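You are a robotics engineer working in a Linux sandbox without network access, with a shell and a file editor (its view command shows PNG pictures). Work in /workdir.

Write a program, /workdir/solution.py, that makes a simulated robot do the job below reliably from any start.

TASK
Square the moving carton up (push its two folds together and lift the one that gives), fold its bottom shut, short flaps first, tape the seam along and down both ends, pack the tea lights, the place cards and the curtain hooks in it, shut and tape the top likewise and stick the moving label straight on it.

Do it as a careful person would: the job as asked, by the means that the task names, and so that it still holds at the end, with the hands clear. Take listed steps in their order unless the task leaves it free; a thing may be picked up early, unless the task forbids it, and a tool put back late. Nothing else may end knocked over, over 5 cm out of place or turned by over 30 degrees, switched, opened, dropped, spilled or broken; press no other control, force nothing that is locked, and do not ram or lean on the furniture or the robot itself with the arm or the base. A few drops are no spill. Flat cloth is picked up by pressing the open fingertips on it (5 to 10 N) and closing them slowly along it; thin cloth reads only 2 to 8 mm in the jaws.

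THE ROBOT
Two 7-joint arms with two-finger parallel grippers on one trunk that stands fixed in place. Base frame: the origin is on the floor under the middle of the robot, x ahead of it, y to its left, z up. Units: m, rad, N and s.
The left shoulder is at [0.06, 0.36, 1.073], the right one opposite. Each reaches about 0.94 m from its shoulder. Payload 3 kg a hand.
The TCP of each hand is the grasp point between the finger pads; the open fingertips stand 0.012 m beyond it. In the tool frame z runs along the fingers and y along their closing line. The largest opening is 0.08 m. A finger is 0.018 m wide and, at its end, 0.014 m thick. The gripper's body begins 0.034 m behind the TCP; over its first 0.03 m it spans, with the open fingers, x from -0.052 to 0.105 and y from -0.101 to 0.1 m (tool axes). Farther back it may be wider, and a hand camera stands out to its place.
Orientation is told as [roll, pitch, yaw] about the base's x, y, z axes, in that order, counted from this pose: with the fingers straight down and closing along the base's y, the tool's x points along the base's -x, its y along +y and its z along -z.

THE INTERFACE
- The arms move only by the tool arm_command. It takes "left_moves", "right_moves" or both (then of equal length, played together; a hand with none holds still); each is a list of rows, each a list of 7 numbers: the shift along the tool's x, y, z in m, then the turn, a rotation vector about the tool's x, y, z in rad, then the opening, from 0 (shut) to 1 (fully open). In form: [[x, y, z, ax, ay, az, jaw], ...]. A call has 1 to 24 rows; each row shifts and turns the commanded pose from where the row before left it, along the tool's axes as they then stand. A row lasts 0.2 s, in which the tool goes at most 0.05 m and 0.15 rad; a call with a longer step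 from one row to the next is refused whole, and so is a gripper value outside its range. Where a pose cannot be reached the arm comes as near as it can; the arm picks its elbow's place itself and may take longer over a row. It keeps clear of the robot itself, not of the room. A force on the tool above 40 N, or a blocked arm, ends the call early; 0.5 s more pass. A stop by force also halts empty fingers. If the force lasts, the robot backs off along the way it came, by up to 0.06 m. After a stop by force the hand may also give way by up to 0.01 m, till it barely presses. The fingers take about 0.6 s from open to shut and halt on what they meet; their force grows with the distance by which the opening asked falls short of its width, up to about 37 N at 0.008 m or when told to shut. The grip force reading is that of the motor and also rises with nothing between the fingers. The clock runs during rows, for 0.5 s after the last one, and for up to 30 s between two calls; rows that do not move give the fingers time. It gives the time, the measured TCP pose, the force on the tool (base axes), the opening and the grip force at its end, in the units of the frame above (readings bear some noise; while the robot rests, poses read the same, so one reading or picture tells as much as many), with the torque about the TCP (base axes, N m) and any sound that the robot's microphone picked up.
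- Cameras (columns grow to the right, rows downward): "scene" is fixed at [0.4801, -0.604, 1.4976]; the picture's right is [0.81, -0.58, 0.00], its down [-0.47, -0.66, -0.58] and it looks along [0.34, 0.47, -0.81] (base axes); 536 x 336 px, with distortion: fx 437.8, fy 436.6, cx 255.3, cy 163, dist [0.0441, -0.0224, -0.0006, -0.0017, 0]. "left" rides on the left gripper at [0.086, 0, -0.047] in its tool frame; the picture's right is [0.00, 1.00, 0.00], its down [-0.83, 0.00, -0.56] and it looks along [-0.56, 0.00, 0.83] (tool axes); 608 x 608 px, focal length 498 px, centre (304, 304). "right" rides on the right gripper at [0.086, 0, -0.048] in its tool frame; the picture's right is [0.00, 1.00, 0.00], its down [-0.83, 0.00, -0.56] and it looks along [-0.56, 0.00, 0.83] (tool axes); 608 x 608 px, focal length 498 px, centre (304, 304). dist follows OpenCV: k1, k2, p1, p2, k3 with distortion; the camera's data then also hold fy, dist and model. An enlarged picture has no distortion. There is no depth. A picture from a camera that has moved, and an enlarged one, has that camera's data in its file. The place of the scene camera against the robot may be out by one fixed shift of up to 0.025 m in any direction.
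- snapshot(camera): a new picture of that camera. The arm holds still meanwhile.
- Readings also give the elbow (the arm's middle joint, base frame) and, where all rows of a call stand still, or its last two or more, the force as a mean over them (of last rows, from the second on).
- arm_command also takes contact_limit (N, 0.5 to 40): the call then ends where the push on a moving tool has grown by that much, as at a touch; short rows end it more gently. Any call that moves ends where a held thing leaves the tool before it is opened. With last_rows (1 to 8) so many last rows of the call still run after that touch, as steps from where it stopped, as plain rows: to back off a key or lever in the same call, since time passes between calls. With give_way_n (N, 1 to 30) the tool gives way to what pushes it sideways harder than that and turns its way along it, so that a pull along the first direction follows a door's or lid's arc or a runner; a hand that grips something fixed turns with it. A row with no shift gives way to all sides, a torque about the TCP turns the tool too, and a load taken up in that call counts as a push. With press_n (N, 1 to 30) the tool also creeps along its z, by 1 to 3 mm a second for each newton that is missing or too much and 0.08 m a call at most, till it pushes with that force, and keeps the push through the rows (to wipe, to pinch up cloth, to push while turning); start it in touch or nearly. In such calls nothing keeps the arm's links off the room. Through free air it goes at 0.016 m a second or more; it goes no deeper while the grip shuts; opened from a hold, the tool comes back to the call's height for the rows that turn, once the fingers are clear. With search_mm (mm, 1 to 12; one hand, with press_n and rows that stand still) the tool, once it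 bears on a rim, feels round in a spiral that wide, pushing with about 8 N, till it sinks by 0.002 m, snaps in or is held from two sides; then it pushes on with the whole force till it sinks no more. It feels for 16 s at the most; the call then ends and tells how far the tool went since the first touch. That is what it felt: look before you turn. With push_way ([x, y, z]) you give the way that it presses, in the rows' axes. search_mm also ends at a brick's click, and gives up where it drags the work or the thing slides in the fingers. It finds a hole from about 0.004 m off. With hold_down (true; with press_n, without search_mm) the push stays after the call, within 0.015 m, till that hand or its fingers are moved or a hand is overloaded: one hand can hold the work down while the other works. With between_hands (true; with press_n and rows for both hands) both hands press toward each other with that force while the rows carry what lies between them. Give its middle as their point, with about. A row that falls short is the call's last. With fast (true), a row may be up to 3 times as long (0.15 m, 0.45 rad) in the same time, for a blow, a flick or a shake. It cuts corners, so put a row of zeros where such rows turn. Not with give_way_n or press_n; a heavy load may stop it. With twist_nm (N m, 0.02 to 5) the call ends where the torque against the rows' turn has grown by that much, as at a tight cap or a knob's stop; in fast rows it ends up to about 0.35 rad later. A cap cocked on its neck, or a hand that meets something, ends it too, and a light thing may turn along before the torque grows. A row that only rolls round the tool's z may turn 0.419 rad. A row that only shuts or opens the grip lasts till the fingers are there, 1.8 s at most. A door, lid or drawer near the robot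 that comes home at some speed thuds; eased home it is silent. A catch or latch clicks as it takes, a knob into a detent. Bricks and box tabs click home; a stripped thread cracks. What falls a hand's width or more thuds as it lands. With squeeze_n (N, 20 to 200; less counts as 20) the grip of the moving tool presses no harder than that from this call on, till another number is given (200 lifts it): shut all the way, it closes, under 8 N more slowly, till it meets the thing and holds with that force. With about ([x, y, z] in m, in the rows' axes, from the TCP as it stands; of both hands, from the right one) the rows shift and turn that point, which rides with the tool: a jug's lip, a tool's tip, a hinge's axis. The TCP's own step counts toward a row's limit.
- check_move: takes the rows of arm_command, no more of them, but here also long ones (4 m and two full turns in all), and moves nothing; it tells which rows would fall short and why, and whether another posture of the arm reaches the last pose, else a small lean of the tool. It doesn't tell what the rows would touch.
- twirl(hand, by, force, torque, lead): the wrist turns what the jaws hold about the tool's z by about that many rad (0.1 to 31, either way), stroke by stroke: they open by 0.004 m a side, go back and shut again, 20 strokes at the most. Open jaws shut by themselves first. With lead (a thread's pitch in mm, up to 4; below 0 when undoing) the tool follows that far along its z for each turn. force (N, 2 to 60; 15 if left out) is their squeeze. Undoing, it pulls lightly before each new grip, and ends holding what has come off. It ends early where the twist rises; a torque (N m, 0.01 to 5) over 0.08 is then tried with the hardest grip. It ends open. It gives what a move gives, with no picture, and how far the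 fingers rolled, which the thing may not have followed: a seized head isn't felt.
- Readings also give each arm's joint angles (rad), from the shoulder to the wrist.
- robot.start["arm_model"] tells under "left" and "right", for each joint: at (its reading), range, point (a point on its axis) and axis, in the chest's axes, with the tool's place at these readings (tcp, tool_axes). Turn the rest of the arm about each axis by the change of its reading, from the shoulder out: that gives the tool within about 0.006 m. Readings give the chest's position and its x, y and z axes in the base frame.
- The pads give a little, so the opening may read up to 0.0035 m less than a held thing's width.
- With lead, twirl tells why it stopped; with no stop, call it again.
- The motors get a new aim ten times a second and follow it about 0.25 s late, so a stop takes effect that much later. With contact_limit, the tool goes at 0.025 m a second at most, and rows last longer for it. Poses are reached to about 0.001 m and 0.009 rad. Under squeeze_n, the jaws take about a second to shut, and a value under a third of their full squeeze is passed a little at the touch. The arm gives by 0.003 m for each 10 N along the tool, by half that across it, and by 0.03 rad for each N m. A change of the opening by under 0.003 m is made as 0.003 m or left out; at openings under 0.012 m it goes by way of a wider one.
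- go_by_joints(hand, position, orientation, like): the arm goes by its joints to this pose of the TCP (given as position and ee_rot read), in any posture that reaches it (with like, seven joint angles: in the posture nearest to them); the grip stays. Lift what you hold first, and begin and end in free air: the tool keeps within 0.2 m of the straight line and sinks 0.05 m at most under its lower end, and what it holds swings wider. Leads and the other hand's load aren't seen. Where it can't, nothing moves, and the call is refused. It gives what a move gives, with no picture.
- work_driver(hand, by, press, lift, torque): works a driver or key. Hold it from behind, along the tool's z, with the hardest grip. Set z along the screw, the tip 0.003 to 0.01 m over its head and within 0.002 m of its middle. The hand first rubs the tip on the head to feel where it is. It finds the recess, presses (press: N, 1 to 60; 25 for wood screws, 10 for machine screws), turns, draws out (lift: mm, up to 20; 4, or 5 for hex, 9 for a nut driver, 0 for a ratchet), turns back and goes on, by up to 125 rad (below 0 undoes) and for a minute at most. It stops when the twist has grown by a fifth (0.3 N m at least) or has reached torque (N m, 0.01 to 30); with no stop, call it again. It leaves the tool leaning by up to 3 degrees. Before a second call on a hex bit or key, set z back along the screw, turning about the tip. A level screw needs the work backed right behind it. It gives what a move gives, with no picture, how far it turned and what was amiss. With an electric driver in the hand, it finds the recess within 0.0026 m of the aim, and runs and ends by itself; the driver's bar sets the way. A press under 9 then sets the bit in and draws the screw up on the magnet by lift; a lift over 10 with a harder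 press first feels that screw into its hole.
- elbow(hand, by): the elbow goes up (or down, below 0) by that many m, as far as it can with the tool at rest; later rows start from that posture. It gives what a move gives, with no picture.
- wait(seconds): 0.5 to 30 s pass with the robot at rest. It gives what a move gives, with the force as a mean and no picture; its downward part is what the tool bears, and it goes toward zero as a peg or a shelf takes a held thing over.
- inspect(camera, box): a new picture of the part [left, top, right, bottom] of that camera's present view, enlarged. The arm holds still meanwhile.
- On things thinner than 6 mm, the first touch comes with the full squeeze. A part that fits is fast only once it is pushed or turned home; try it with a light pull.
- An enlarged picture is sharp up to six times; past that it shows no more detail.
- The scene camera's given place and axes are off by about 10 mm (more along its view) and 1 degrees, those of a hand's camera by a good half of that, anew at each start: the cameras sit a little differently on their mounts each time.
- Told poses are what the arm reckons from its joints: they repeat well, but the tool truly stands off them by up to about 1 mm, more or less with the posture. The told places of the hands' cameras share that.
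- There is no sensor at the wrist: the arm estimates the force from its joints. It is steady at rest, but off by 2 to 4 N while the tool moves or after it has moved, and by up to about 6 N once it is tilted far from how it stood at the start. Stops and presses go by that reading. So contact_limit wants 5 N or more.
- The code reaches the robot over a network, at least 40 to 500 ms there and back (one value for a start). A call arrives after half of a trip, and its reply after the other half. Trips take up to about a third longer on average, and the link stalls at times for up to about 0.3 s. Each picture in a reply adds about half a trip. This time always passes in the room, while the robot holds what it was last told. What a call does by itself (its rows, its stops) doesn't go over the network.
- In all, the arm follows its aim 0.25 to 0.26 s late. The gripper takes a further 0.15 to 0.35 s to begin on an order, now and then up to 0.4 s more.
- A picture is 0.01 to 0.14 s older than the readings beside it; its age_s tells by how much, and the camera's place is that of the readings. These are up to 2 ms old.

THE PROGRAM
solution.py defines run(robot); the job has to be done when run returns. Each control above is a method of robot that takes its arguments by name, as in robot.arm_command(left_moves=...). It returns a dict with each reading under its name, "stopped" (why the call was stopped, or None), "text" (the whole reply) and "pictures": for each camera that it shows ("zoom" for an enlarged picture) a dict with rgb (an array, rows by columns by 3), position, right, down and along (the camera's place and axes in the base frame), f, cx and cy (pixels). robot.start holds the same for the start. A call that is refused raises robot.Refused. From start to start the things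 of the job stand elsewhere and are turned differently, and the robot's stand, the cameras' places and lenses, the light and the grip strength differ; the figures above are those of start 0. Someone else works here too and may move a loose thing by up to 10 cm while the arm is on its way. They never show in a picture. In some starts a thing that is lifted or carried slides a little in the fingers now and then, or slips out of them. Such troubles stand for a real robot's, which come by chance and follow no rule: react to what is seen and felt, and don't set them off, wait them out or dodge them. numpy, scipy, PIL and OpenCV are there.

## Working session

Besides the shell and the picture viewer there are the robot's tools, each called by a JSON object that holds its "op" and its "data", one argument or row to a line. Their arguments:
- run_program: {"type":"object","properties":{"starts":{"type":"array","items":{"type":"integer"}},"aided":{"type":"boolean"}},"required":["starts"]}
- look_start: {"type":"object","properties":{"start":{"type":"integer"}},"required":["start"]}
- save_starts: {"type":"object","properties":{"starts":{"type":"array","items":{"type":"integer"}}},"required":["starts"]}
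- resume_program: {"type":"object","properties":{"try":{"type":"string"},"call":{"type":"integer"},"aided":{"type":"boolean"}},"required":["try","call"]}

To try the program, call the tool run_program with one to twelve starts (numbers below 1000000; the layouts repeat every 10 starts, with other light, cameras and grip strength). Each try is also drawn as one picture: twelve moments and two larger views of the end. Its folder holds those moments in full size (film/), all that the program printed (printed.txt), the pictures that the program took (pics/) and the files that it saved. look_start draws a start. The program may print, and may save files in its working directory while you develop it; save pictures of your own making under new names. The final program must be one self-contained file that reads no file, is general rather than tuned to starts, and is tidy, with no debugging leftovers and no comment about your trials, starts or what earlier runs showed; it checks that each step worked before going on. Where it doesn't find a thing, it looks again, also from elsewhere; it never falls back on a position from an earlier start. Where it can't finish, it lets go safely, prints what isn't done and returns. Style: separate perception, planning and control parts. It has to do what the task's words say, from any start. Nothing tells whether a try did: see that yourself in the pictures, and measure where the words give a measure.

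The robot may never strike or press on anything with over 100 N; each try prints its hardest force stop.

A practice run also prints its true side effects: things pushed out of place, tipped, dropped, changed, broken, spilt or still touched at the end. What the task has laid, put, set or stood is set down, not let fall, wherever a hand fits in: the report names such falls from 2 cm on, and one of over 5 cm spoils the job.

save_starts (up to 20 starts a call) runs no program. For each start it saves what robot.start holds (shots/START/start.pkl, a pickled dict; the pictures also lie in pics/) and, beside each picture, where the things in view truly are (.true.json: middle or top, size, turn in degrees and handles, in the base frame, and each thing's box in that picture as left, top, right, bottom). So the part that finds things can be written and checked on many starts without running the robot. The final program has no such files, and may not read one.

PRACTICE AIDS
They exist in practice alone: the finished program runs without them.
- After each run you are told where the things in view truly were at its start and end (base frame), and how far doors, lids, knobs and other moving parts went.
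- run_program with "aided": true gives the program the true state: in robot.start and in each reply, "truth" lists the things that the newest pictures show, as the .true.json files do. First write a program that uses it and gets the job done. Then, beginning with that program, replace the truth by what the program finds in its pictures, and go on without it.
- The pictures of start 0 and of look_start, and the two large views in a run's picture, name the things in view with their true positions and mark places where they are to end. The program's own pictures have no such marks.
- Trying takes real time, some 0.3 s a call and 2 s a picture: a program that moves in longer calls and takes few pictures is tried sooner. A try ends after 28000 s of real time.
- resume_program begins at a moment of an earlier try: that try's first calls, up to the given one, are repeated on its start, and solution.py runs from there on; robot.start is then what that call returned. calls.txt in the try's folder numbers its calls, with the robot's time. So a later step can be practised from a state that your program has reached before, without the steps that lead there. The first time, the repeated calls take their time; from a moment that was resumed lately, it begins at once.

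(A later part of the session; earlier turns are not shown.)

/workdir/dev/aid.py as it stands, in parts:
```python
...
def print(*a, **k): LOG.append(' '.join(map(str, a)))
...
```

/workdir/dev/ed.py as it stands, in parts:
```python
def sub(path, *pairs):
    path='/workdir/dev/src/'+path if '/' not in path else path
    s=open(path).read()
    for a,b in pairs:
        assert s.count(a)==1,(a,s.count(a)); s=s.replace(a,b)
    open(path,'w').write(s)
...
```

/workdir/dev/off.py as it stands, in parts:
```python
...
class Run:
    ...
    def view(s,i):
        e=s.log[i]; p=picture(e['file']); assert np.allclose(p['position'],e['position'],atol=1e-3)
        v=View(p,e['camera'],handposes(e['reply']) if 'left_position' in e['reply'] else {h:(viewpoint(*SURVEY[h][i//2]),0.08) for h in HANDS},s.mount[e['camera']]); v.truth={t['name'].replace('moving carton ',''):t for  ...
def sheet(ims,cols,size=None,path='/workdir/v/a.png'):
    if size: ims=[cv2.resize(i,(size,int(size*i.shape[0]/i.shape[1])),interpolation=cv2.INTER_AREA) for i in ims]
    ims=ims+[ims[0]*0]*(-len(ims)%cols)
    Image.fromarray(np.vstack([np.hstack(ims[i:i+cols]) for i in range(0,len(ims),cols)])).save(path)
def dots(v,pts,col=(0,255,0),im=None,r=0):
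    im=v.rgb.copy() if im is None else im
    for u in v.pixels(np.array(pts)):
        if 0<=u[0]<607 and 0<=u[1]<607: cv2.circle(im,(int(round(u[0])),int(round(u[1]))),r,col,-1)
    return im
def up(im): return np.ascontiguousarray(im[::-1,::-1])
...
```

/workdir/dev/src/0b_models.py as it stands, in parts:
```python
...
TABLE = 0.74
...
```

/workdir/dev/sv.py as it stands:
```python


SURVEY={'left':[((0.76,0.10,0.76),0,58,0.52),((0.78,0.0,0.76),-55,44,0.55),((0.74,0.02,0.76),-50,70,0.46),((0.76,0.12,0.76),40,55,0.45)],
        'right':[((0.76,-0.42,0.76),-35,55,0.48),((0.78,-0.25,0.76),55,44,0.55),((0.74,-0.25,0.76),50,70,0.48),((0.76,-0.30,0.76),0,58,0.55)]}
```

```bash
cd /workdir; cat dev/src/1a_views.py dev/build.py dev/rec.py dev/aid.py dev/x4.py
```

```text
# ---------------------------------------------------------------------------
# Perception: pictures and the cameras' mounts
# ---------------------------------------------------------------------------

class View:
    """A picture of a hand's camera, with the place that it was taken from."""

    def __init__(self, picture, hand, hands, mount=np.eye(4)):
        self.hand, self.hands = hand, hands
        self.rgb = np.ascontiguousarray(picture['rgb'], np.uint8)
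        self.f, self.centre = float(picture['f']), np.array([picture['cx'], picture['cy']]) - 0.5
        axes = np.column_stack([picture[name] for name in ('right', 'down', 'along')])
        self.told = frame(picture['position'], Rotation.from_matrix(axes).as_matrix())
        self.remount(mount)

    def remount(self, mount):
        self.pose = self.told @ mount
        self.inverse = inv(self.pose)
        self.eye = place(self.pose)

    def pixels(self, points):
        local = apply(self.inverse, points)
        return self.centre + self.f * local[..., :2] / np.maximum(local[..., 2:], 1e-3)

    def directions(self, pixels):
        """The rays through pixels, in the camera's axes."""
        plane = (np.asarray(pixels, float) - self.centre) / self.f
        return unit(np.concatenate([plane, np.ones_like(plane[..., :1])], axis=-1))

    def on_level(self, pixels, height):
        """Where the rays through pixels meet a level plane."""
        rays = self.directions(pixels) @ self.pose[:3, :3].T
        return self.eye + rays * (height - self.eye[2]) / np.minimum(rays[..., 2:], -1e-3)


def matched_rays(views):
    """For each pair of views, the rays of the features that both show."""
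    sift = cv2.SIFT_create(2500, contrastThreshold=0.015)
    features = []
    for view in views:
        points, traits = sift.detectAndCompute(cv2.cvtColor(view.rgb, cv2.COLOR_RGB2GRAY), None)
        features.append((view.directions([point.pt for point in points]), traits))
    pairs = []
    for i, j in itertools.combinations(range(len(views)), 2):
        matches = cv2.BFMatcher().knnMatch(features[i][1], features[j][1], k=2)
        index = np.array([(a.queryIdx, a.trainIdx) for a, b in matches if a.distance < 0.75 * b.distance])
        if len(index):
            pairs.append((views[i], views[j], features[i][0][index[:, 0]], features[j][0][index[:, 1]]))
    return pairs


def calibrate(views):
    """How each hand's camera sits off its told place: its rays must meet those of the other views."""
    spread = np.tile([0.005] * 3 + [0.5] * 3, 2)

    def mounts(values):
        return dict(zip(HANDS, map(nudge, (values * spread).reshape(2, 6))))

    def misses(values, pairs):
        mount, result = mounts(values), []
        for first, second, first_rays, second_rays in pairs:
            a, b = first.told @ mount[first.hand], second.told @ mount[second.hand]
            base = place(b) - place(a)
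            rays_a, rays_b = first_rays @ a[:3, :3].T, second_rays @ b[:3, :3].T
            normal_a, normal_b = np.cross(base, rays_a), np.cross(base, rays_b)
            scale = np.hypot(norm(normal_a, axis=1), norm(normal_b, axis=1))
            result.append(first.f * np.sum(normal_a * rays_b, axis=1) / scale)
        return result

    matches, values = matched_rays(views), np.zeros(12)
    for gate in (20, 6, 2.5, 2):
        pairs = [(a, b, rays_a[abs(miss) < gate], rays_b[abs(miss) < gate])
                 for (a, b, rays_a, rays_b), miss in zip(matches, misses(values, matches))]

        def residuals(values):
            weighted = [miss * min(1, (20 / max(len(miss), 1)) ** 0.5) for miss in misses(values, pairs)]
            return np.concatenate(weighted + [values])

        values = least_squares(residuals, values, loss='soft_l1', f_scale=gate / 4).x
    return mounts(values), sum(len(pair[2]) for pair in pairs)


"""build.py [from=RUN:STEP] [last=N] [aid=a,b|none] -> solution.py"""
import sys,glob,pickle,base64
o=dict(a.split('=') for a in sys.argv[1:])
src=''.join(open(f).read() for f in sorted(glob.glob('/workdir/dev/src/*.py')))
state,first,call0='',0,0
if 'from' in o:
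    run,first=o['from'].split(':'); first=int(first); d=sorted(glob.glob('/workdir/runs/%s*'%run))[-1]
    call0,st=pickle.load(open(d+'/rec.pkl','rb'))['states'][first]; state=base64.b64encode(st).decode(); print('resume',d.split('/')[-1],'call',call0)
call0=int(o.get('call',call0))
aid=o.get('aid','scene,flat,carton,gun,pack,label'); aid=[] if aid=='none' else aid.split(',')
src+='SNAP=%r\n'%o.get('snap','').split(',')+'FIRST,LAST,CALL0,AID=%d,%d,%d,%r\nSTATE=%r\n'%(first,int(o.get('last',99)),call0,aid,state)+open('/workdir/dev/rec.py').read()+open('/workdir/dev/aid.py').read()
if 'extra' in o: src+=open(o['extra']).read()
open('/workdir/solution.py','w').write(src); exec(compile(src,'solution.py','exec'),{'__name__':'__main__'})
import pickle
np.set_printoptions(precision=3, suppress=True, linewidth=170)
class Recorder:
    """dev only: logs pictures' places and the truth"""
    def __init__(s, robot):
        s._r = robot; s.start = robot.start; s.Refused = robot.Refused; s.truth = {}; s.log = []; s.calls = 0; s.tag = ''; s.fresh = {}
        s.note(robot.start); s.last = robot.start
    def note(s, r):
        for t in r.get('truth') or []:
            s.truth[t['name'].replace('moving carton ', '')] = t; s.fresh[t['name'].replace('moving carton ', '')] = s.calls
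    def __getattr__(s, name):
        f = getattr(s._r, name)
        def call(**kw):
            r = f(**kw); s.calls += 1; s.note(r)
            if 'left_position' in r: s.last = r
            if name == 'snapshot':
                p = r['pictures'][kw['camera']]
                s.log.append(dict(call=s.calls, tag=s.tag, camera=kw['camera'], position=np.array(p['position']), truth=r.get('truth'), reply={k: v for k, v in s.last.items() if k not in ('pictures', 'truth', 'text', 'arm_model')}))
            return r
        return call
    def save(s, **more):
        pickle.dump(dict(log=s.log, **more), open('rec.pkl', 'wb'))
import base64, traceback, builtins
LOG = []
def print(*a, **k): LOG.append(' '.join(map(str, a)))
REC = None
def short(M): return '(%.3f %.3f %.3f|%.0f)' % (*place(M), heading(M))
def tpose(t, d=0): return frame(t['centre']) @ rz(t['yaw'] + d)
def near_yaw(M, guess): return M if guess is None or M[:3, 0] @ guess[:3, 0] > 0 else M @ rz(180)
def true_flat():
    F = tpose(REC.truth['moving carton'], 90) @ shift(0, -0.08); F[2, 3] = TABLE; return F
def true_gun():
    t = REC.truth['red tape gun']
    if t['tilt'] > 20: return None
    return frame(t['handles'][0]) @ rz(t['yaw'] - 90) @ shift(0.039, 0.238)
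def true_carton(guess):
    T = REC.truth; t = T['moving carton']; z = t['centre'][2]; bottom_up = z > 0.84
    recent = max(('left wall', 'right wall', 'back wall'), key=lambda k: REC.fresh.get(k, -1))
    th = T[recent]['now'] if recent != 'back wall' else 180 - T[recent]['now']
    if bottom_up:
        F = rz(t['yaw'] + 180); c = np.array(t['centre']) - WIDTH / 2 * apply(F, (cos(th), sin(th), 0))
    else:
        F = rz(wrap(t['yaw'], 180)); c = np.array(t['centre']) - WIDTH / 2 * apply(F, (cos(180 - th), sin(180 - th), 0)); th = 180 - th
    c[2] = TABLE + (STANDING if bottom_up else CLOSED)
    C = Carton(near_yaw(frame(c) @ F, guess.pose), th, guess.upper, guess.lower); up = {}
    for k, f in T.items():
        if k.endswith('bottom flap' if bottom_up else 'top flap') and REC.fresh[k] >= REC.calls - 2:
            up[min(FLAPS, key=lambda i: norm(place(C.wall(i)[0])[:2] - f['pivot'][:2]))] = f['now']
    return C.folded(up), up
def told(kind, views, guess, result, **more):
    REC.queries.append(dict(kind=kind, views=[v.index for v in views], guess=pickle.dumps(plain(guess)), result=pickle.dumps(plain(result)), **more))
def plain(x):
    if isinstance(x, (Box, Carton, Scene)): return (type(x).__name__, {k: plain(v) for k, v in x.__dict__.items()})
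    if isinstance(x, dict): return {k: plain(v) for k, v in x.items()}
    return x
def unplain(x):
    if isinstance(x, tuple) and len(x) == 2 and isinstance(x[0], str): return globals()[x[0]](**{k: unplain(v) for k, v in x[1].items()})
    if isinstance(x, dict): return {k: unplain(v) for k, v in x.items()}
    return x
def aid_scene(views):
    T = REC.truth; board = Box(shift(z=0.0005) @ tpose(T['black felt board'], 90), BOARD_SIZE)
    S = Scene(board.pose[0, 3] - 0.2, board, tpose(T['moving label'], 90), true_gun(), {n: Box(tpose(T[n]), PACK_SIZES[n]) for n in PACK_SIZES})
    told('scene', views, None, S); return S
def aid_flat(views, guess):
    F = true_flat(); told('flat', views, guess, F); print('  flat', short(F), '' if guess is None else 'guess ' + short(guess)); return F
def aid_carton(views, guess):
    C, seen = true_carton(guess); told('carton', views, guess, C, seen=seen)
    print('  carton', short(C.pose), 'off', np.round(place(inv(guess.pose) @ C.pose) * 1000).astype(int)[:2], 'corner %.0f' % C.corner, [int(seen[i]) if i in seen else None for i in FLAPS], 'tilt', REC.truth['moving carton']['tilt']); return C
def aid_gun(views, guess, carried=False):
    t = REC.truth['red tape gun']
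    if carried:
        print('  gun in hand off', np.round((apply(inv(guess), t['handles'][0]) - (-0.039, -0.238, 0)) * 1000), np.round((apply(inv(guess), t['centre']) - (-0.054, -0.143, 0)) * 1000), REC.calls - REC.fresh['red tape gun']); G = guess
    else: G = true_gun(); print('  gun', short(G), 'guess', short(guess))
    told('gun', views, guess, G, carried=carried); return G
def aid_pack(views, name, guess):
    B = Box(near_yaw(tpose(REC.truth[name]), guess.pose), PACK_SIZES[name]); told('pack', views, guess, B, name=name); print('  ' + name, short(B.pose), 'guess', short(guess.pose)); return B
def aid_label(views, guess):
    L = tpose(REC.truth['moving label'], 90); told('label', views, guess, L); return L
for _n in AID: globals()['find_' + _n] = globals()['aid_' + _n]
_look = Job.look
def look(self, *hands):
    views = _look(self, *hands)
    for i, v in enumerate(views): v.index = len(REC.log) - len(views) + i
    return views
Job.look = look
_move = Arms.move
def move(self, *a, **k):
    import sys; f = sys._getframe(1)
    while f.f_code.co_name in ('together', 'grip', 'move'): f = f.f_back
    n = len(self.heard)
    try: return _move(self, *a, **k)
    finally:
        line = ''
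        for h in HANDS:
            F = self.force(h); e = (place(self.pose(h)) - place(self.aim[h])) * 1000
            if norm(F) > 6.5 or norm(e) > 3.5: line += ' %s F%s e%s' % (h[0], np.round(F).astype(int), np.round(e).astype(int))
        if f.f_code.co_name in SNAP:
            REC.snapshot(camera='scene'); t = REC.truth['moving carton']
            line += ' | p%d c%s y%.0f t%.0f w%s' % (len(REC.log), np.round(t['centre'], 3), t['yaw'], t['tilt'], [round(REC.truth[k]['now']) for k in ('left wall', 'right wall') if REC.fresh.get(k) == REC.calls]) + ' tea %s' % REC.truth['tea lights']['centre'][:2]
        if line or self.heard[n:]: print('   #%d %s:%d' % (REC.calls + CALL0, f.f_code.co_name, f.f_lineno), line, ' '.join(sorted(set(self.heard[n:].replace('heard:', ' ').split()))))
Arms.move = move
STATE_KEYS = ('mount', 'scene', 'flat', 'carton', 'work', 'packed')
def run(robot):
    global REC
    REC = Recorder(robot); REC.queries = []; job = Job(REC); states = {}
    if STATE:
        st = pickle.loads(base64.b64decode(STATE)); job.arms.posture = st.pop('posture'); aim = st.pop('aim'); job.arms.aim = {h: aim[h] if apart(aim[h], job.arms.aim[h])[0] < 0.02 else job.arms.aim[h] for h in HANDS}; job.arms.jaw = st.pop('jaw'); REC.truth = {**st.pop('truth'), **REC.truth}; REC.fresh = {k: -9 for k in REC.truth}
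        for k, v in st.items(): setattr(job, k, unplain(v))
    try:
        for i, (name, step) in list(enumerate(job.steps()))[FIRST:LAST]:
            if i > FIRST: job.arms.take(REC.wait(seconds=0.5))
            states[i] = (REC.calls + CALL0, pickle.dumps(dict({k: plain(getattr(job, k)) for k in STATE_KEYS}, posture=job.arms.posture, aim=job.arms.aim, jaw=job.arms.jaw, truth=REC.truth)))
            REC.tag = name; print('== %d %s (call %d, %.0f s)' % (i, name, REC.calls + CALL0, job.arms.reply['time'])); step()
        job.arms.take(REC.wait(seconds=0.5))
        states[i + 1] = (REC.calls + CALL0, pickle.dumps(dict({k: plain(getattr(job, k)) for k in STATE_KEYS}, posture=job.arms.posture, aim=job.arms.aim, jaw=job.arms.jaw, truth=REC.truth)))
    except Exception as e:
        print('FAILED', repr(e), [(f.name, f.lineno) for f in traceback.extract_tb(e.__traceback__)][1:4], *(np.round(job.arms.reply[h + '_joint angles'], 1) for h in HANDS)); REC.snapshot(camera='scene'); REC.log.pop()
    REC.save(mount=job.mount, states=states, queries=REC.queries); open('log.txt', 'w').write('\n'.join(LOG) + '\n'); builtins.print(LOG[-1][:200])
def rocking_grip(flat, corner, share, left_lean, right_lean, squeeze, y=0, z=0):
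    foot = np.array([0, 0.1735 - LENGTH + y, 0.0036 + 0.002 * share + z])
    tilt = share * np.degrees(np.arcsin(WIDTH * sin(corner) / diagonal(corner)))
    left = foot + LENGTH * np.array([0, cos(tilt), sin(tilt)])
    right = foot + WIDTH * np.array([0, -cos(corner - tilt), sin(corner - tilt)])
    rise = np.degrees(np.arcsin((right[2] - left[2]) / diagonal(corner)))
    return fold_grip(flat @ frame((left + right) / 2), diagonal(corner) - squeeze, rise, left_lean, right_lean)
def square_up(self):
    arms = self.arms
    self.see_flat()
    for _ in range(3):
        goal = plan_flat_place(self.flat, self.scene)
        if np.allclose(goal, self.flat): break
        self.drag_flat(goal); self.see_flat()
    flat, wide = self.flat, FLAT_WIDTH + 0.011
    arms.together([flat_grip(flat, wide + 0.01, height=0.14), flat_grip(flat, wide, height=0.016)], jaws={'left': 0.6, 'right': 0.0}, hold=3)
    arms.trim()
    arms.together([flat_grip(flat, wide)], speed=0.008)
    arms.together([flat_grip(flat, 0.347)], speed=0.003)
    arms.together([flat_grip(flat, 0.347, lift=0.085)], speed=0.003)
    def rep(s):
        REC.snapshot(camera='right'); t = REC.truth['moving carton']
        print(s, 'p', len(REC.log), 'c%s y%.0f t%.0f w%s' % (np.round(apply(inv(flat), t['centre']), 3), wrap(t['yaw'] + 90 - heading(flat)), t['tilt'], [REC.truth[k]['now'] for k in ('left wall', 'back wall', 'right wall') if REC.fresh.get(k) == REC.calls][:1]), np.round(arms.force('left')), np.round(arms.force('right')))
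    rep('lift')
    P = ((45, 0, 9, 15, 0.012), (50, 0.5, 15, 25, 0.01), (55, 1, 28, 35, 0.009), (66, 1, 40, 45, 0.008, -0.008), (85, 1, 50, 50, 0.003, -0.02), (95, 1, 60, 60, 0.002, -0.02), (105, 1, 88, 88, 0.002, -0.02, 0.004), (105, 1, 88, 88, 0.002, -0.02, 0.009), (105, 1, 88, 88, 0.002, -0.02, 0.009), (120, 1, 88, 88, 0.002, -0.02, 0.009), (135, 1, 88, 88, 0.0, -0.02, 0.009), (135, 1, 88, 88, 0.009, -0.02, 0.009))
    arms.together([rocking_grip(flat, *p) for p in P[:5]], speed=0.008, turn_speed=3); rep('85')
    for p in P[5:]:
        g = rocking_grip(flat, *p); arms.together([g], speed=0.008, turn_speed=3); rep('at %s z%.3f' % (p, place(g['left'])[2] - TABLE))
    firm = diagonal(OVERFOLD) - 0.009
    mid = flat @ shift(0, apply(inv(flat), (place(g['left']) + place(g['right'])) / 2)[1])
    arms.together([level_grip(mid, 0.2, firm, 0)], speed=0.008, turn_speed=3); rep('level')
    spot = plan_standing_spot(self.work, self.scene)
    arms.together([level_grip(spot, ROLLING_HEIGHT, firm, 0)], speed=0.015, turn_speed=4); rep('there')
    arms.together([level_grip(spot, ROLLING_HEIGHT, firm, roll) for roll in span(10, 90, 10)], turn_speed=5); rep('rolled')
    arms.together([level_grip(spot, STANDING + 0.003, firm)], speed=0.012, hold=2); rep('down')
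    arms.together([level_grip(spot, STANDING + 0.001, diagonal(90) + 0.012)], speed=0.008, hold=2); rep('free')
Job.square_up = square_up
```

```bash
cd /workdir; cat dev/off.py dev/scn.py dev/show.py dev/ed.py dev/t9.py; ls runs | tail -30; ls dev
```

```text
import pickle,glob,json,os,sys,time
from PIL import Image
for f in sorted(glob.glob('/workdir/dev/src/[012]*.py')): exec(open(f).read())
if 'SURVEY' not in globals(): exec(open('/workdir/dev/sv.py').read())
np.set_printoptions(precision=3,suppress=True,linewidth=170)
def picture(path):
    d=json.load(open(path[:-4]+'.json')); d={k:(np.array(v) if isinstance(v,list) else v) for k,v in d.items()}
    d['rgb']=np.array(Image.open(path).convert('RGB')); return d
def handposes(reply):
    return {h:(frame(reply[h+'_position'],Rotation.from_euler('xyz',reply[h+'_ee_rot']).as_matrix()@np.diag([-1.,1,-1])),reply[h+'_finger_gap']) for h in HANDS}
class Run:
    def __init__(s,name):
        s.dir=sorted(glob.glob('/workdir/runs/%s*'%name))[-1]; s.rec=pickle.load(open(glob.glob(s.dir+'/**/rec.pkl',recursive=True)[0],'rb')); s.log=s.rec['log']
        s.files={}
        for f in glob.glob(s.dir+'/pics/*.png'): s.files[int(os.path.basename(f)[:3])]=f
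        fs=[f for k,f in sorted(s.files.items()) if k>0][-len(s.log):]
        for e,f in zip(s.log,fs): e['file']=f
        s.mount=s.rec.get('mount') or {h:np.eye(4) for h in HANDS}
    def view(s,i):
        e=s.log[i]; p=picture(e['file']); assert np.allclose(p['position'],e['position'],atol=1e-3)
        v=View(p,e['camera'],handposes(e['reply']) if 'left_position' in e['reply'] else {h:(viewpoint(*SURVEY[h][i//2]),0.08) for h in HANDS},s.mount[e['camera']]); v.truth={t['name'].replace('moving carton ',''):t for t in e['truth'] or []}; return v
def sheet(ims,cols,size=None,path='/workdir/v/a.png'):
    if size: ims=[cv2.resize(i,(size,int(size*i.shape[0]/i.shape[1])),interpolation=cv2.INTER_AREA) for i in ims]
    ims=ims+[ims[0]*0]*(-len(ims)%cols)
    Image.fromarray(np.vstack([np.hstack(ims[i:i+cols]) for i in range(0,len(ims),cols)])).save(path)
def dots(v,pts,col=(0,255,0),im=None,r=0):
    im=v.rgb.copy() if im is None else im
    for u in v.pixels(np.array(pts)):
        if 0<=u[0]<607 and 0<=u[1]<607: cv2.circle(im,(int(round(u[0])),int(round(u[1]))),r,col,-1)
    return im
def up(im): return np.ascontiguousarray(im[::-1,::-1])
def boxline(b,n=30):
    c=b.corners(); return np.vstack([np.linspace(c[i],c[j],n) for i in range(8) for j in range(i) if bin(i^j).count('1')==1])
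def tbox(t): return Box(frame(t['centre'])@rz(t['yaw']),t['size'])
exec(open('/workdir/dev/off.py').read())
def unplain(x):
    if isinstance(x, tuple) and len(x) == 2 and isinstance(x[0], str): return globals()[x[0]](**{k: unplain(v) for k, v in x[1].items()})
    if isinstance(x, dict): return {k: unplain(v) for k, v in x.items()}
    return x
EDGE=[0.565,0.555,0.55,0.56,0.615,0.565,0.57,0.58,0.545,0.575]
def scene(k):
    q=pickle.load(open('/workdir/runs/071_start%d/rec.pkl'%(30+k),'rb'))['queries']
    S=unplain(pickle.loads(q[0]['result'])); F=pickle.loads(q[1]['result']); return S,F
def top(im,box,col,t=1):
    c=box.corners()[:,:2]; u=np.stack([(0.35-c[:,1])*380,(1.0-c[:,0])*380],1); cv2.polylines(im,[cv2.convexHull(u.astype(np.int32))],True,col,t)
def sheetbox(F): return box_from(F,(-0.131,0.131),(-0.1915,0.1915),(0,0.008))
def canvas(S):
    im=np.full((200,440,3),255,np.uint8); r=int((1-S.table_edge)*380); im[r]=(150,150,150)
    for b in S.obstacles(): top(im,b,(0,0,0))
    return im
if __name__=='__main__' and 'scn' in sys.argv[0]:
    ims=[]
    for k in range(10):
        S,F=scene(k); im=canvas(S); top(im,sheetbox(F),(200,120,0)); G=plan_flat_place(F,S); top(im,sheetbox(G),(0,160,0))
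        for h,p in flat_grip(G,0.394).items():
            for b in hand_boxes(p,0.048)[:3]: top(im,b,(0,0,255))
        cv2.putText(im,str(k),(5,20),0,0.7,(255,0,0),2); ims.append(im); print(k,round(S.table_edge,3),EDGE[k],place(F)[:2],round(heading(F)),place(S.gun)[:2],round(heading(S.gun)))
    sheet(ims,3)
import sys,glob,os
from PIL import Image, ImageDraw
# usage: show.py size cols run item... ; item = picture number (hand pictures are turned upright), fN = film frame, 'all'
size,cols=int(sys.argv[1]),int(sys.argv[2]); run=sorted(glob.glob('/workdir/runs/%s*'%(sys.argv[3] if sys.argv[3]!='last' else '')))[-1]
fs=[]
for it in sys.argv[4:]:
    crop=None
    if ':' in it: it,c=it.split(':'); crop=[int(x) for x in c.split(',')]
    if it=='all': g=[f for f in sorted(glob.glob(run+'/pics/*.png')) if not os.path.basename(f).startswith('000')]
    elif it in('left','right','scene','zoom'): g=[f for f in sorted(glob.glob(run+'/pics/*_%s.png'%it)) if not os.path.basename(f).startswith('000')]
    elif it[0]=='f': g=glob.glob(run+'/film/%02d_*.png'%int(it[1:]))
    elif it[0]=='-': g=[sorted(glob.glob(run+'/pics/*.png'))[int(it)]]
    else: g=sorted(glob.glob(run+'/pics/%03d_*.png'%int(it)))
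    fs+=[(f,crop) for f in g]
ims=[]
for f,crop in fs:
    im=Image.open(f).convert('RGB')
    if im.width==im.height: im=im.rotate(180)
    if crop: im=im.crop(crop)
    im=im.resize((size,int(size*im.height/im.width)),Image.LANCZOS); ImageDraw.Draw(im).text((3,3),os.path.basename(f)[:-4],fill=(0,255,255)); ims.append(im)
rows=[ims[i:i+cols] for i in range(0,len(ims),cols)]
W=Image.new('RGB',(size*min(cols,len(ims)),sum(max(i.height for i in r) for r in rows))); y=0
for r in rows:
    for k,im in enumerate(r): W.paste(im,(k*size,y))
    y+=max(i.height for i in r)
W.save('/workdir/v/a.png'); print(run,W.size)
def sub(path, *pairs):
    path='/workdir/dev/src/'+path if '/' not in path else path
    s=open(path).read()
    for a,b in pairs:
        assert s.count(a)==1,(a,s.count(a)); s=s.replace(a,b)
    open(path,'w').write(s)
def cut(path, a, b, new):
    path='/workdir/dev/src/'+path if '/' not in path else path
    s=open(path).read(); i=s.index(a); j=s.index(b,i) if b else len(s)
    open(path,'w').write(s[:i]+new+s[j:])
exec(open('dev/off.py').read())
for n in ('049_start4','049_start6','049_start9'):
    R=Run(n); V=[R.view(i) for i in range(8)]; t=time.time(); m,c=calibrate(V)
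    print(n,c,'%.1fs'%(time.time()-t),[(place(m[h])*1000,np.degrees(turn_between(np.eye(4),m[h]))) for h in HANDS])
    for drop in (0,1,2,3):
        m2,c=calibrate([v for i,v in enumerate(V) if i//2!=drop]); print('   ',c,[np.round((apply(m2[h],(0,0,0.3))-apply(m[h],(0,0,0.3)))*1000,1) for h in HANDS])
ims=[]
for v in V:
    v.remount(m[v.hand]); pts=[boxline(tbox(t)) for k,t in v.truth.items() if k in('tea lights','place cards','curtain hooks','moving label','black felt board','red tape gun')]
    ims.append(up(dots(v,np.vstack(pts)) if pts else v.rgb))
sheet(ims,4,480)
067_start23
067_start24
068_start21
068_start22
068_start24
069_start24
070_start24
071_start30
071_start31
071_start32
071_start33
071_start34
071_start35
071_start36
071_start37
071_start38
071_start39
072_start30
072_start31
072_start38
073_start31
074_start31
075_start31
075_start38
076_start30
076_start31
076_start38
077_start30
077_start31
077_start38
aid.py
base0.py
build.py
cf.py
e1.py
e2.py
e3.py
e4.py
ed.py
ik.py
kin.py
lay.py
lib1.py
lib2.py
mont.py
off.py
rec.py
scn.py
show.py
src
sv.py
t1.py
t10.py
t11.py
t12.py
t2.py
t3.py
t4.py
t5.py
t6.py
t7.py
t8.py
t9.py
util.py
x1.py
x2.py
x3.py
x4.py
```

```bash
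cd /workdir; time python3 dev/scn.py; for s in 30 31 32 33 34 35 36 37 38 39; do echo "--- $s"; grep -v '^   #' runs/071_start$s/log.txt | head -12 | cut -c1-150; tail -1 runs/071_start$s/log.txt | cut -c1-200; done
```

```text
0 0.571 0.565 [ 0.732 -0.207] -4 [ 0.88  -0.588] -101
1 0.583 0.555 [ 0.732 -0.22 ] -3 [ 0.861 -0.668] -118
2 0.565 0.55 [ 0.755 -0.31 ] 0 [ 0.919 -0.686] -90
3 0.584 0.56 [ 0.724 -0.256] 7 [ 0.869 -0.629] -96
4 0.612 0.615 [ 0.791 -0.355] -4 [ 0.951 -0.68 ] -83
5 0.592 0.565 [ 0.736 -0.159] 11 [ 0.858 -0.548] -114
6 0.579 0.57 [ 0.748 -0.225] 23 [ 0.923 -0.526] -80
7 0.57 0.58 [ 0.722 -0.317] -8 [ 0.903 -0.609] -68
8 0.549 0.545 [ 0.703 -0.299] -5 [ 0.904 -0.649] -96
9 0.568 0.575 [ 0.726 -0.211] 1 [ 0.924 -0.498] -77
--- 30
== 0 look round (call 0, 0 s)
  flat (0.732 -0.207 0.740|-4) 
== 1 square the carton up (call 16, 20 s)
  flat (0.732 -0.207 0.740|-4) guess (0.732 -0.207 0.740|-4)
  flat (0.697 -0.216 0.740|-12) guess (0.692 -0.217 0.740|-14)
  flat (0.689 -0.216 0.740|-12) guess (0.687 -0.216 0.740|-12)
  carton (0.510 -0.221 0.793|111) off [-94 103] corner 88 [None, None, None, -1] tilt 0
== 2 turn the carton to the working place (call 63, 110 s)
FAILED Trouble('the arm stopped: stopped in row 11 (right hand): the force on the tool passed its limit at 40 N (the readings are from after the stop)
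FAILED Trouble('the arm stopped: stopped in row 11 (right hand): the force on the tool passed its limit at 40 N (the readings are from after the stop); the commanded pose is now the measured one') [('
--- 31
== 0 look round (call 0, 0 s)
  flat (0.732 -0.220 0.740|-3) 
== 1 square the carton up (call 16, 17 s)
  flat (0.732 -0.220 0.740|-3) guess (0.732 -0.220 0.740|-3)
  flat (0.733 -0.227 0.740|-3) guess (0.732 -0.230 0.740|-3)
  carton (0.303 -0.278 0.793|69) off [-213  300] corner 45 [None, None, None, None] tilt 141
== 2 turn the carton to the working place (call 56, 86 s)
  carton (0.302 -0.278 0.793|68) off [-356 -150] corner 45 [None, None, None, None] tilt 141
  carton (0.302 -0.278 0.793|68) off [-356 -150] corner 45 [None, None, None, None] tilt 142
  carton (0.301 -0.279 0.793|67) off [-358 -151] corner 45 [None, None, None, None] tilt 142
FAILED Trouble('the carton does not stay at the working place') [('turn_to_work', 978)] [ 0.9 -0.1 -0.3  1.8  0.   1.2 -0.4] [ 0.9 -0.5 -0.8  2.1 -0.3
FAILED Trouble('the carton does not stay at the working place') [('turn_to_work', 978)] [ 0.9 -0.1 -0.3  1.8  0.   1.2 -0.4] [ 0.9 -0.5 -0.8  2.1 -0.3  1.3 -0.7]
--- 32
== 0 look round (call 0, 0 s)
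  flat (0.755 -0.310 0.740|0) 
== 1 square the carton up (call 16, 18 s)
  flat (0.755 -0.310 0.740|0) guess (0.755 -0.310 0.740|0)
  flat (0.689 -0.319 0.740|10) guess (0.675 -0.320 0.740|20)
  flat (0.685 -0.319 0.740|12) guess (0.679 -0.319 0.740|20)
  flat (0.684 -0.320 0.740|13) guess (0.685 -0.319 0.740|22)
  carton (0.650 -0.326 0.871|50) off [3 3] corner 99 [0, 0, 0, 0] tilt 90
== 2 turn the carton to the working place (call 69, 109 s)
  carton (0.656 -0.230 0.871|-5) off [6 1] corner 94 [0, 0, 0, 0] tilt 90
== 3 fold the bottom shut (call 78, 124 s)
  carton (0.667 -0.241 0.871|-5) off [ 12 -10] corner 88 [0, 57, 0, -1] tilt 90
FAILED Trouble('the left arm cannot get there: it found no way there; nothing moved') [('pack', 1182), ('park', 899), ('swing', 839)] [-0.4 -0.5  0.   2.3  0.   1.3 -0.3] [-1.8 -1.1  1.6  1.9  1.4  1.
--- 33
== 0 look round (call 0, 0 s)
  flat (0.724 -0.256 0.740|7) 
== 1 square the carton up (call 16, 18 s)
  flat (0.724 -0.256 0.740|7) guess (0.724 -0.256 0.740|7)
  flat (0.725 -0.250 0.740|2) guess (0.724 -0.246 0.740|-3)
  flat (0.726 -0.243 0.740|-1) guess (0.725 -0.240 0.740|-3)
  flat (0.727 -0.235 0.740|-1) guess (0.726 -0.233 0.740|-1)
  carton (0.658 -0.245 0.871|51) off [-19   0] corner 100 [0, 0, 0, 0] tilt 90
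== 2 turn the carton to the working place (call 70, 110 s)
  carton (0.676 -0.150 0.871|-5) off [6 0] corner 95 [0, 0, 0, 0] tilt 90
== 3 fold the bottom shut (call 79, 127 s)
  carton (0.679 -0.164 0.871|-4) off [  4 -13] corner 88 [0, 58, 0, -1] tilt 90
FAILED Trouble('the left hand fell short by 0.205 m and 20 degrees') [('splay', 1119), ('together', 815), ('move', 1310)] [ 0.6  0.3 -0.1  1.5 -0.   1.   0.1] [ 2.9 -1.  -1.9  0.7 -0.7  1.9 -1.6]
--- 34
== 0 look round (call 0, 0 s)
  flat (0.791 -0.355 0.740|-4) 
== 1 square the carton up (call 16, 21 s)
  flat (0.791 -0.355 0.740|-4) guess (0.791 -0.355 0.740|-4)
  flat (0.669 -0.373 0.740|6) guess (0.661 -0.375 0.740|6)
  flat (0.659 -0.373 0.740|5) guess (0.659 -0.373 0.740|6)
  flat (0.668 -0.375 0.740|14) guess (0.669 -0.373 0.740|20)
  carton (0.669 -0.327 0.871|61) off [-6 -2] corner 99 [0, 0, 0, 0] tilt 90
== 2 turn the carton to the working place (call 69, 125 s)
  carton (0.675 -0.270 0.871|3) off [5 0] corner 97 [0, 0, 0, 0] tilt 90
== 3 fold the bottom shut (call 78, 144 s)
  carton (0.682 -0.283 0.871|3) off [  7 -14] corner 88 [0, 58, 0, -1] tilt 90
FAILED Trouble('the left hand fell short by 0.024 m and 6 degrees') [('fold_flaps', 1031), ('fold_long_flaps', 1013), ('move', 1310)] [ 0.7  1.3 -0.   0.4  0.3  1.2 -0.8] [ 0.9 -0.6 -0.9  2.  -0.3  1.
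--- 35
== 0 look round (call 0, 0 s)
  flat (0.736 -0.159 0.740|11) 
== 1 square the carton up (call 16, 19 s)
  flat (0.736 -0.159 0.740|11) guess (0.736 -0.159 0.740|11)
  flat (0.701 -0.168 0.740|-10) guess (0.696 -0.169 0.740|-14)
  flat (0.651 -0.236 0.740|-5) guess (0.651 -0.248 0.740|-20)
  flat (0.647 -0.240 0.740|-6) guess (0.651 -0.246 0.740|-20)
FAILED Trouble('the arm stopped: stopped in row 11 (right hand): the force on the tool passed its limit at 49 N (the readings are from after the stop)
FAILED Trouble('the arm stopped: stopped in row 11 (right hand): the force on the tool passed its limit at 49 N (the readings are from after the stop); the commanded pose is now the measured one') [('
--- 36
== 0 look round (call 0, 0 s)
  flat (0.748 -0.225 0.740|23) 
== 1 square the carton up (call 16, 19 s)
  flat (0.748 -0.225 0.740|23) guess (0.748 -0.225 0.740|23)
  flat (0.645 -0.226 0.740|17) guess (0.638 -0.225 0.740|18)
  flat (0.638 -0.226 0.740|17) guess (0.635 -0.226 0.740|17)
  flat (0.630 -0.226 0.740|17) guess (0.628 -0.226 0.740|17)
FAILED Trouble('the arm stopped: stopped in row 15 (left hand): the force on the tool passed its limit at 40 N (the readings are from after the stop);
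FAILED Trouble('the arm stopped: stopped in row 15 (left hand): the force on the tool passed its limit at 40 N (the readings are from after the stop); the commanded pose is now the measured one') [('s
--- 37
== 0 look round (call 0, 0 s)
  flat (0.722 -0.317 0.740|-8) 
== 1 square the carton up (call 16, 18 s)
  flat (0.722 -0.317 0.740|-8) guess (0.722 -0.317 0.740|-8)
  flat (0.645 -0.317 0.740|4) guess (0.632 -0.317 0.740|12)
  flat (0.645 -0.317 0.740|5) guess (0.645 -0.317 0.740|14)
  flat (0.628 -0.317 0.740|8) guess (0.625 -0.317 0.740|10)
  carton (0.638 -0.342 0.871|51) off [-3  0] corner 100 [0, 0, 0, 0] tilt 90
== 2 turn the carton to the working place (call 69, 116 s)
  carton (0.665 -0.230 0.871|-5) off [5 0] corner 95 [0, 0, 0, 0] tilt 90
== 3 fold the bottom shut (call 78, 132 s)
  carton (0.670 -0.242 0.871|-4) off [  6 -12] corner 88 [0, 58, 0, -1] tilt 90
FAILED Trouble('the left arm cannot get there: it found no way there; nothing moved') [('pack', 1182), ('park', 899), ('swing', 839)] [ 0.2 -0.5 -0.4  2.3 -0.2  1.3 -0.1] [-1.8 -1.1  1.6  1.9  1.4  1.
--- 38
== 0 look round (call 0, 0 s)
  flat (0.703 -0.299 0.740|-5) 
== 1 square the carton up (call 16, 19 s)
  flat (0.703 -0.299 0.740|-5) guess (0.703 -0.299 0.740|-5)
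  flat (0.686 -0.290 0.740|-5) guess (0.683 -0.289 0.740|-5)
  flat (0.687 -0.282 0.740|-5) guess (0.686 -0.280 0.740|-5)
  carton (0.637 -0.283 0.871|51) off [-5  1] corner 100 [0, 0, 0, 0] tilt 90
== 2 turn the carton to the working place (call 63, 104 s)
  carton (0.648 -0.200 0.871|-2) off [8 0] corner 95 [0, 0, 0, 0] tilt 90
== 3 fold the bottom shut (call 72, 122 s)
  carton (0.653 -0.211 0.871|-2) off [  5 -11] corner 88 [0, 58, 0, -1] tilt 90
  carton (0.647 -0.218 0.871|-2) off [-6 -7] corner 90 [58, 58, 0, -1] tilt 90
   #357 label:1211  r F[-1 -3 12] e[0 1 4] 
--- 39
== 0 look round (call 0, 0 s)
  flat (0.726 -0.211 0.740|1) 
== 1 square the carton up (call 16, 22 s)
  flat (0.726 -0.211 0.740|1) guess (0.726 -0.211 0.740|1)
  flat (0.659 -0.229 0.740|-12) guess (0.656 -0.231 0.740|-14)
  flat (0.661 -0.230 0.740|-16) guess (0.659 -0.229 0.740|-17)
FAILED Trouble('the arm stopped: stopped (left hand): the force on the tool passed its limit at 43 N (the readings are from after the stop); the comma
FAILED Trouble('the arm stopped: stopped (left hand): the force on the tool passed its limit at 43 N (the readings are from after the stop); the commanded pose is now the measured one') [('square_up',
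real	0m20.440s
user	0m20.425s
sys	0m0.104s
```

View /workdir/v/a.png

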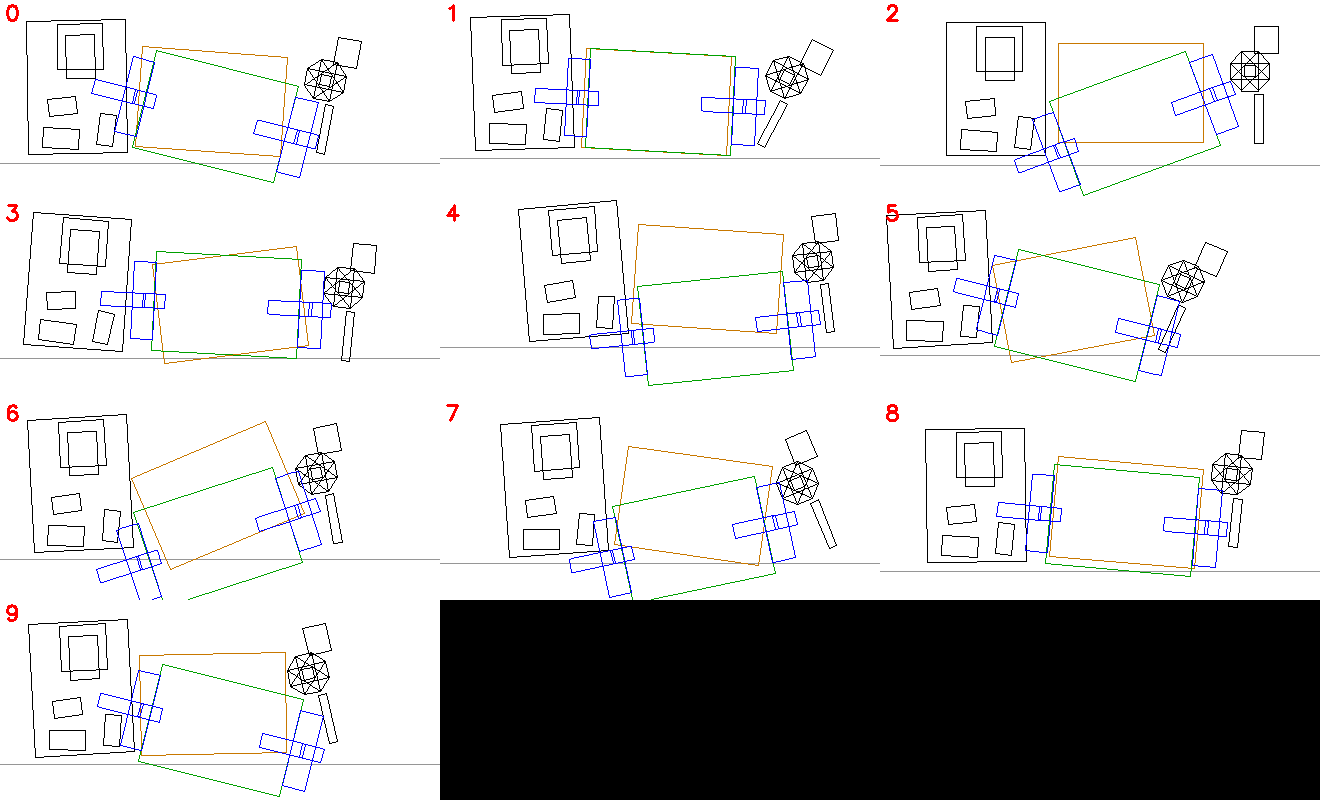

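View /workdir/start0/pics/000_scene.png

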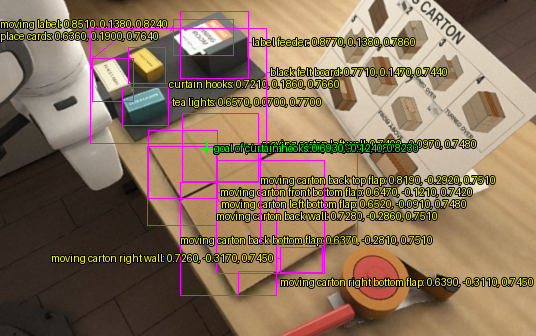

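```bash
cd /workdir; cat > dev/t13.py <<'E'
exec(open('dev/off.py').read())
ims=[]
for k in range(10):
    R=Run('071_start%d'%(30+k)); v=R.view(1)
    pts=[(x,y,TABLE) for x in np.arange(0.5,1.01,0.1) for y in np.arange(-1.1,0,0.1)]
    im=dots(v,pts,r=2); im=dots(v,[(0.7,-0.8,TABLE)],(255,0,255),im,r=4); ims.append(up(im))
sheet(ims,5,340)
E
python3 dev/t13.py
```

```text
Traceback (most recent call last):
  File "/workdir/dev/t13.py", line 4, in <module>
    R=Run('071_start%d'%(30+k)); v=R.view(1)
                                   ~~~~~~^^^
  File "<string>", line 20, in view
AssertionError
```

```bash
cd /workdir; for k in 30 31 38; do ls runs/071_start$k/pics | wc -l; ls runs/071_start$k/pics | tail -3; ls runs/071_start$k/pics | head -5; python3 -c "
import pickle;r=pickle.load(open('runs/071_start$k/rec.pkl','rb'));print(len(r['log']))"; done
```

```text
66
075_right.png
078_scene.json
078_scene.png
000_left.json
000_left.png
000_right.json
000_right.png
000_scene.json
29
74
100_right.png
101_scene.json
101_scene.png
000_left.json
000_left.png
000_right.json
000_right.png
000_scene.json
33
166
407_left.png
408_right.json
408_right.png
000_left.json
000_left.png
000_right.json
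000_right.png
000_scene.json
80
```

```bash
cd /workdir; python3 - <<'E'
exec(open('dev/ed.py').read())
sub('dev/off.py',("""        fs=[f for k,f in sorted(s.files.items()) if k>0][-len(s.log):]
        for e,f in zip(s.log,fs): e['file']=f
""","""        fs=[f for k,f in sorted(s.files.items()) if k>0]
        for e in s.log[::-1]:
            while not (e['camera'] in os.path.basename(fs[-1]) and np.allclose(json.load(open(fs[-1][:-4]+'.json'))['position'],e['position'],atol=3e-4)): fs.pop()
            e['file']=fs.pop()
"""))
E
python3 dev/t13.py
```

```text
(no output)
```

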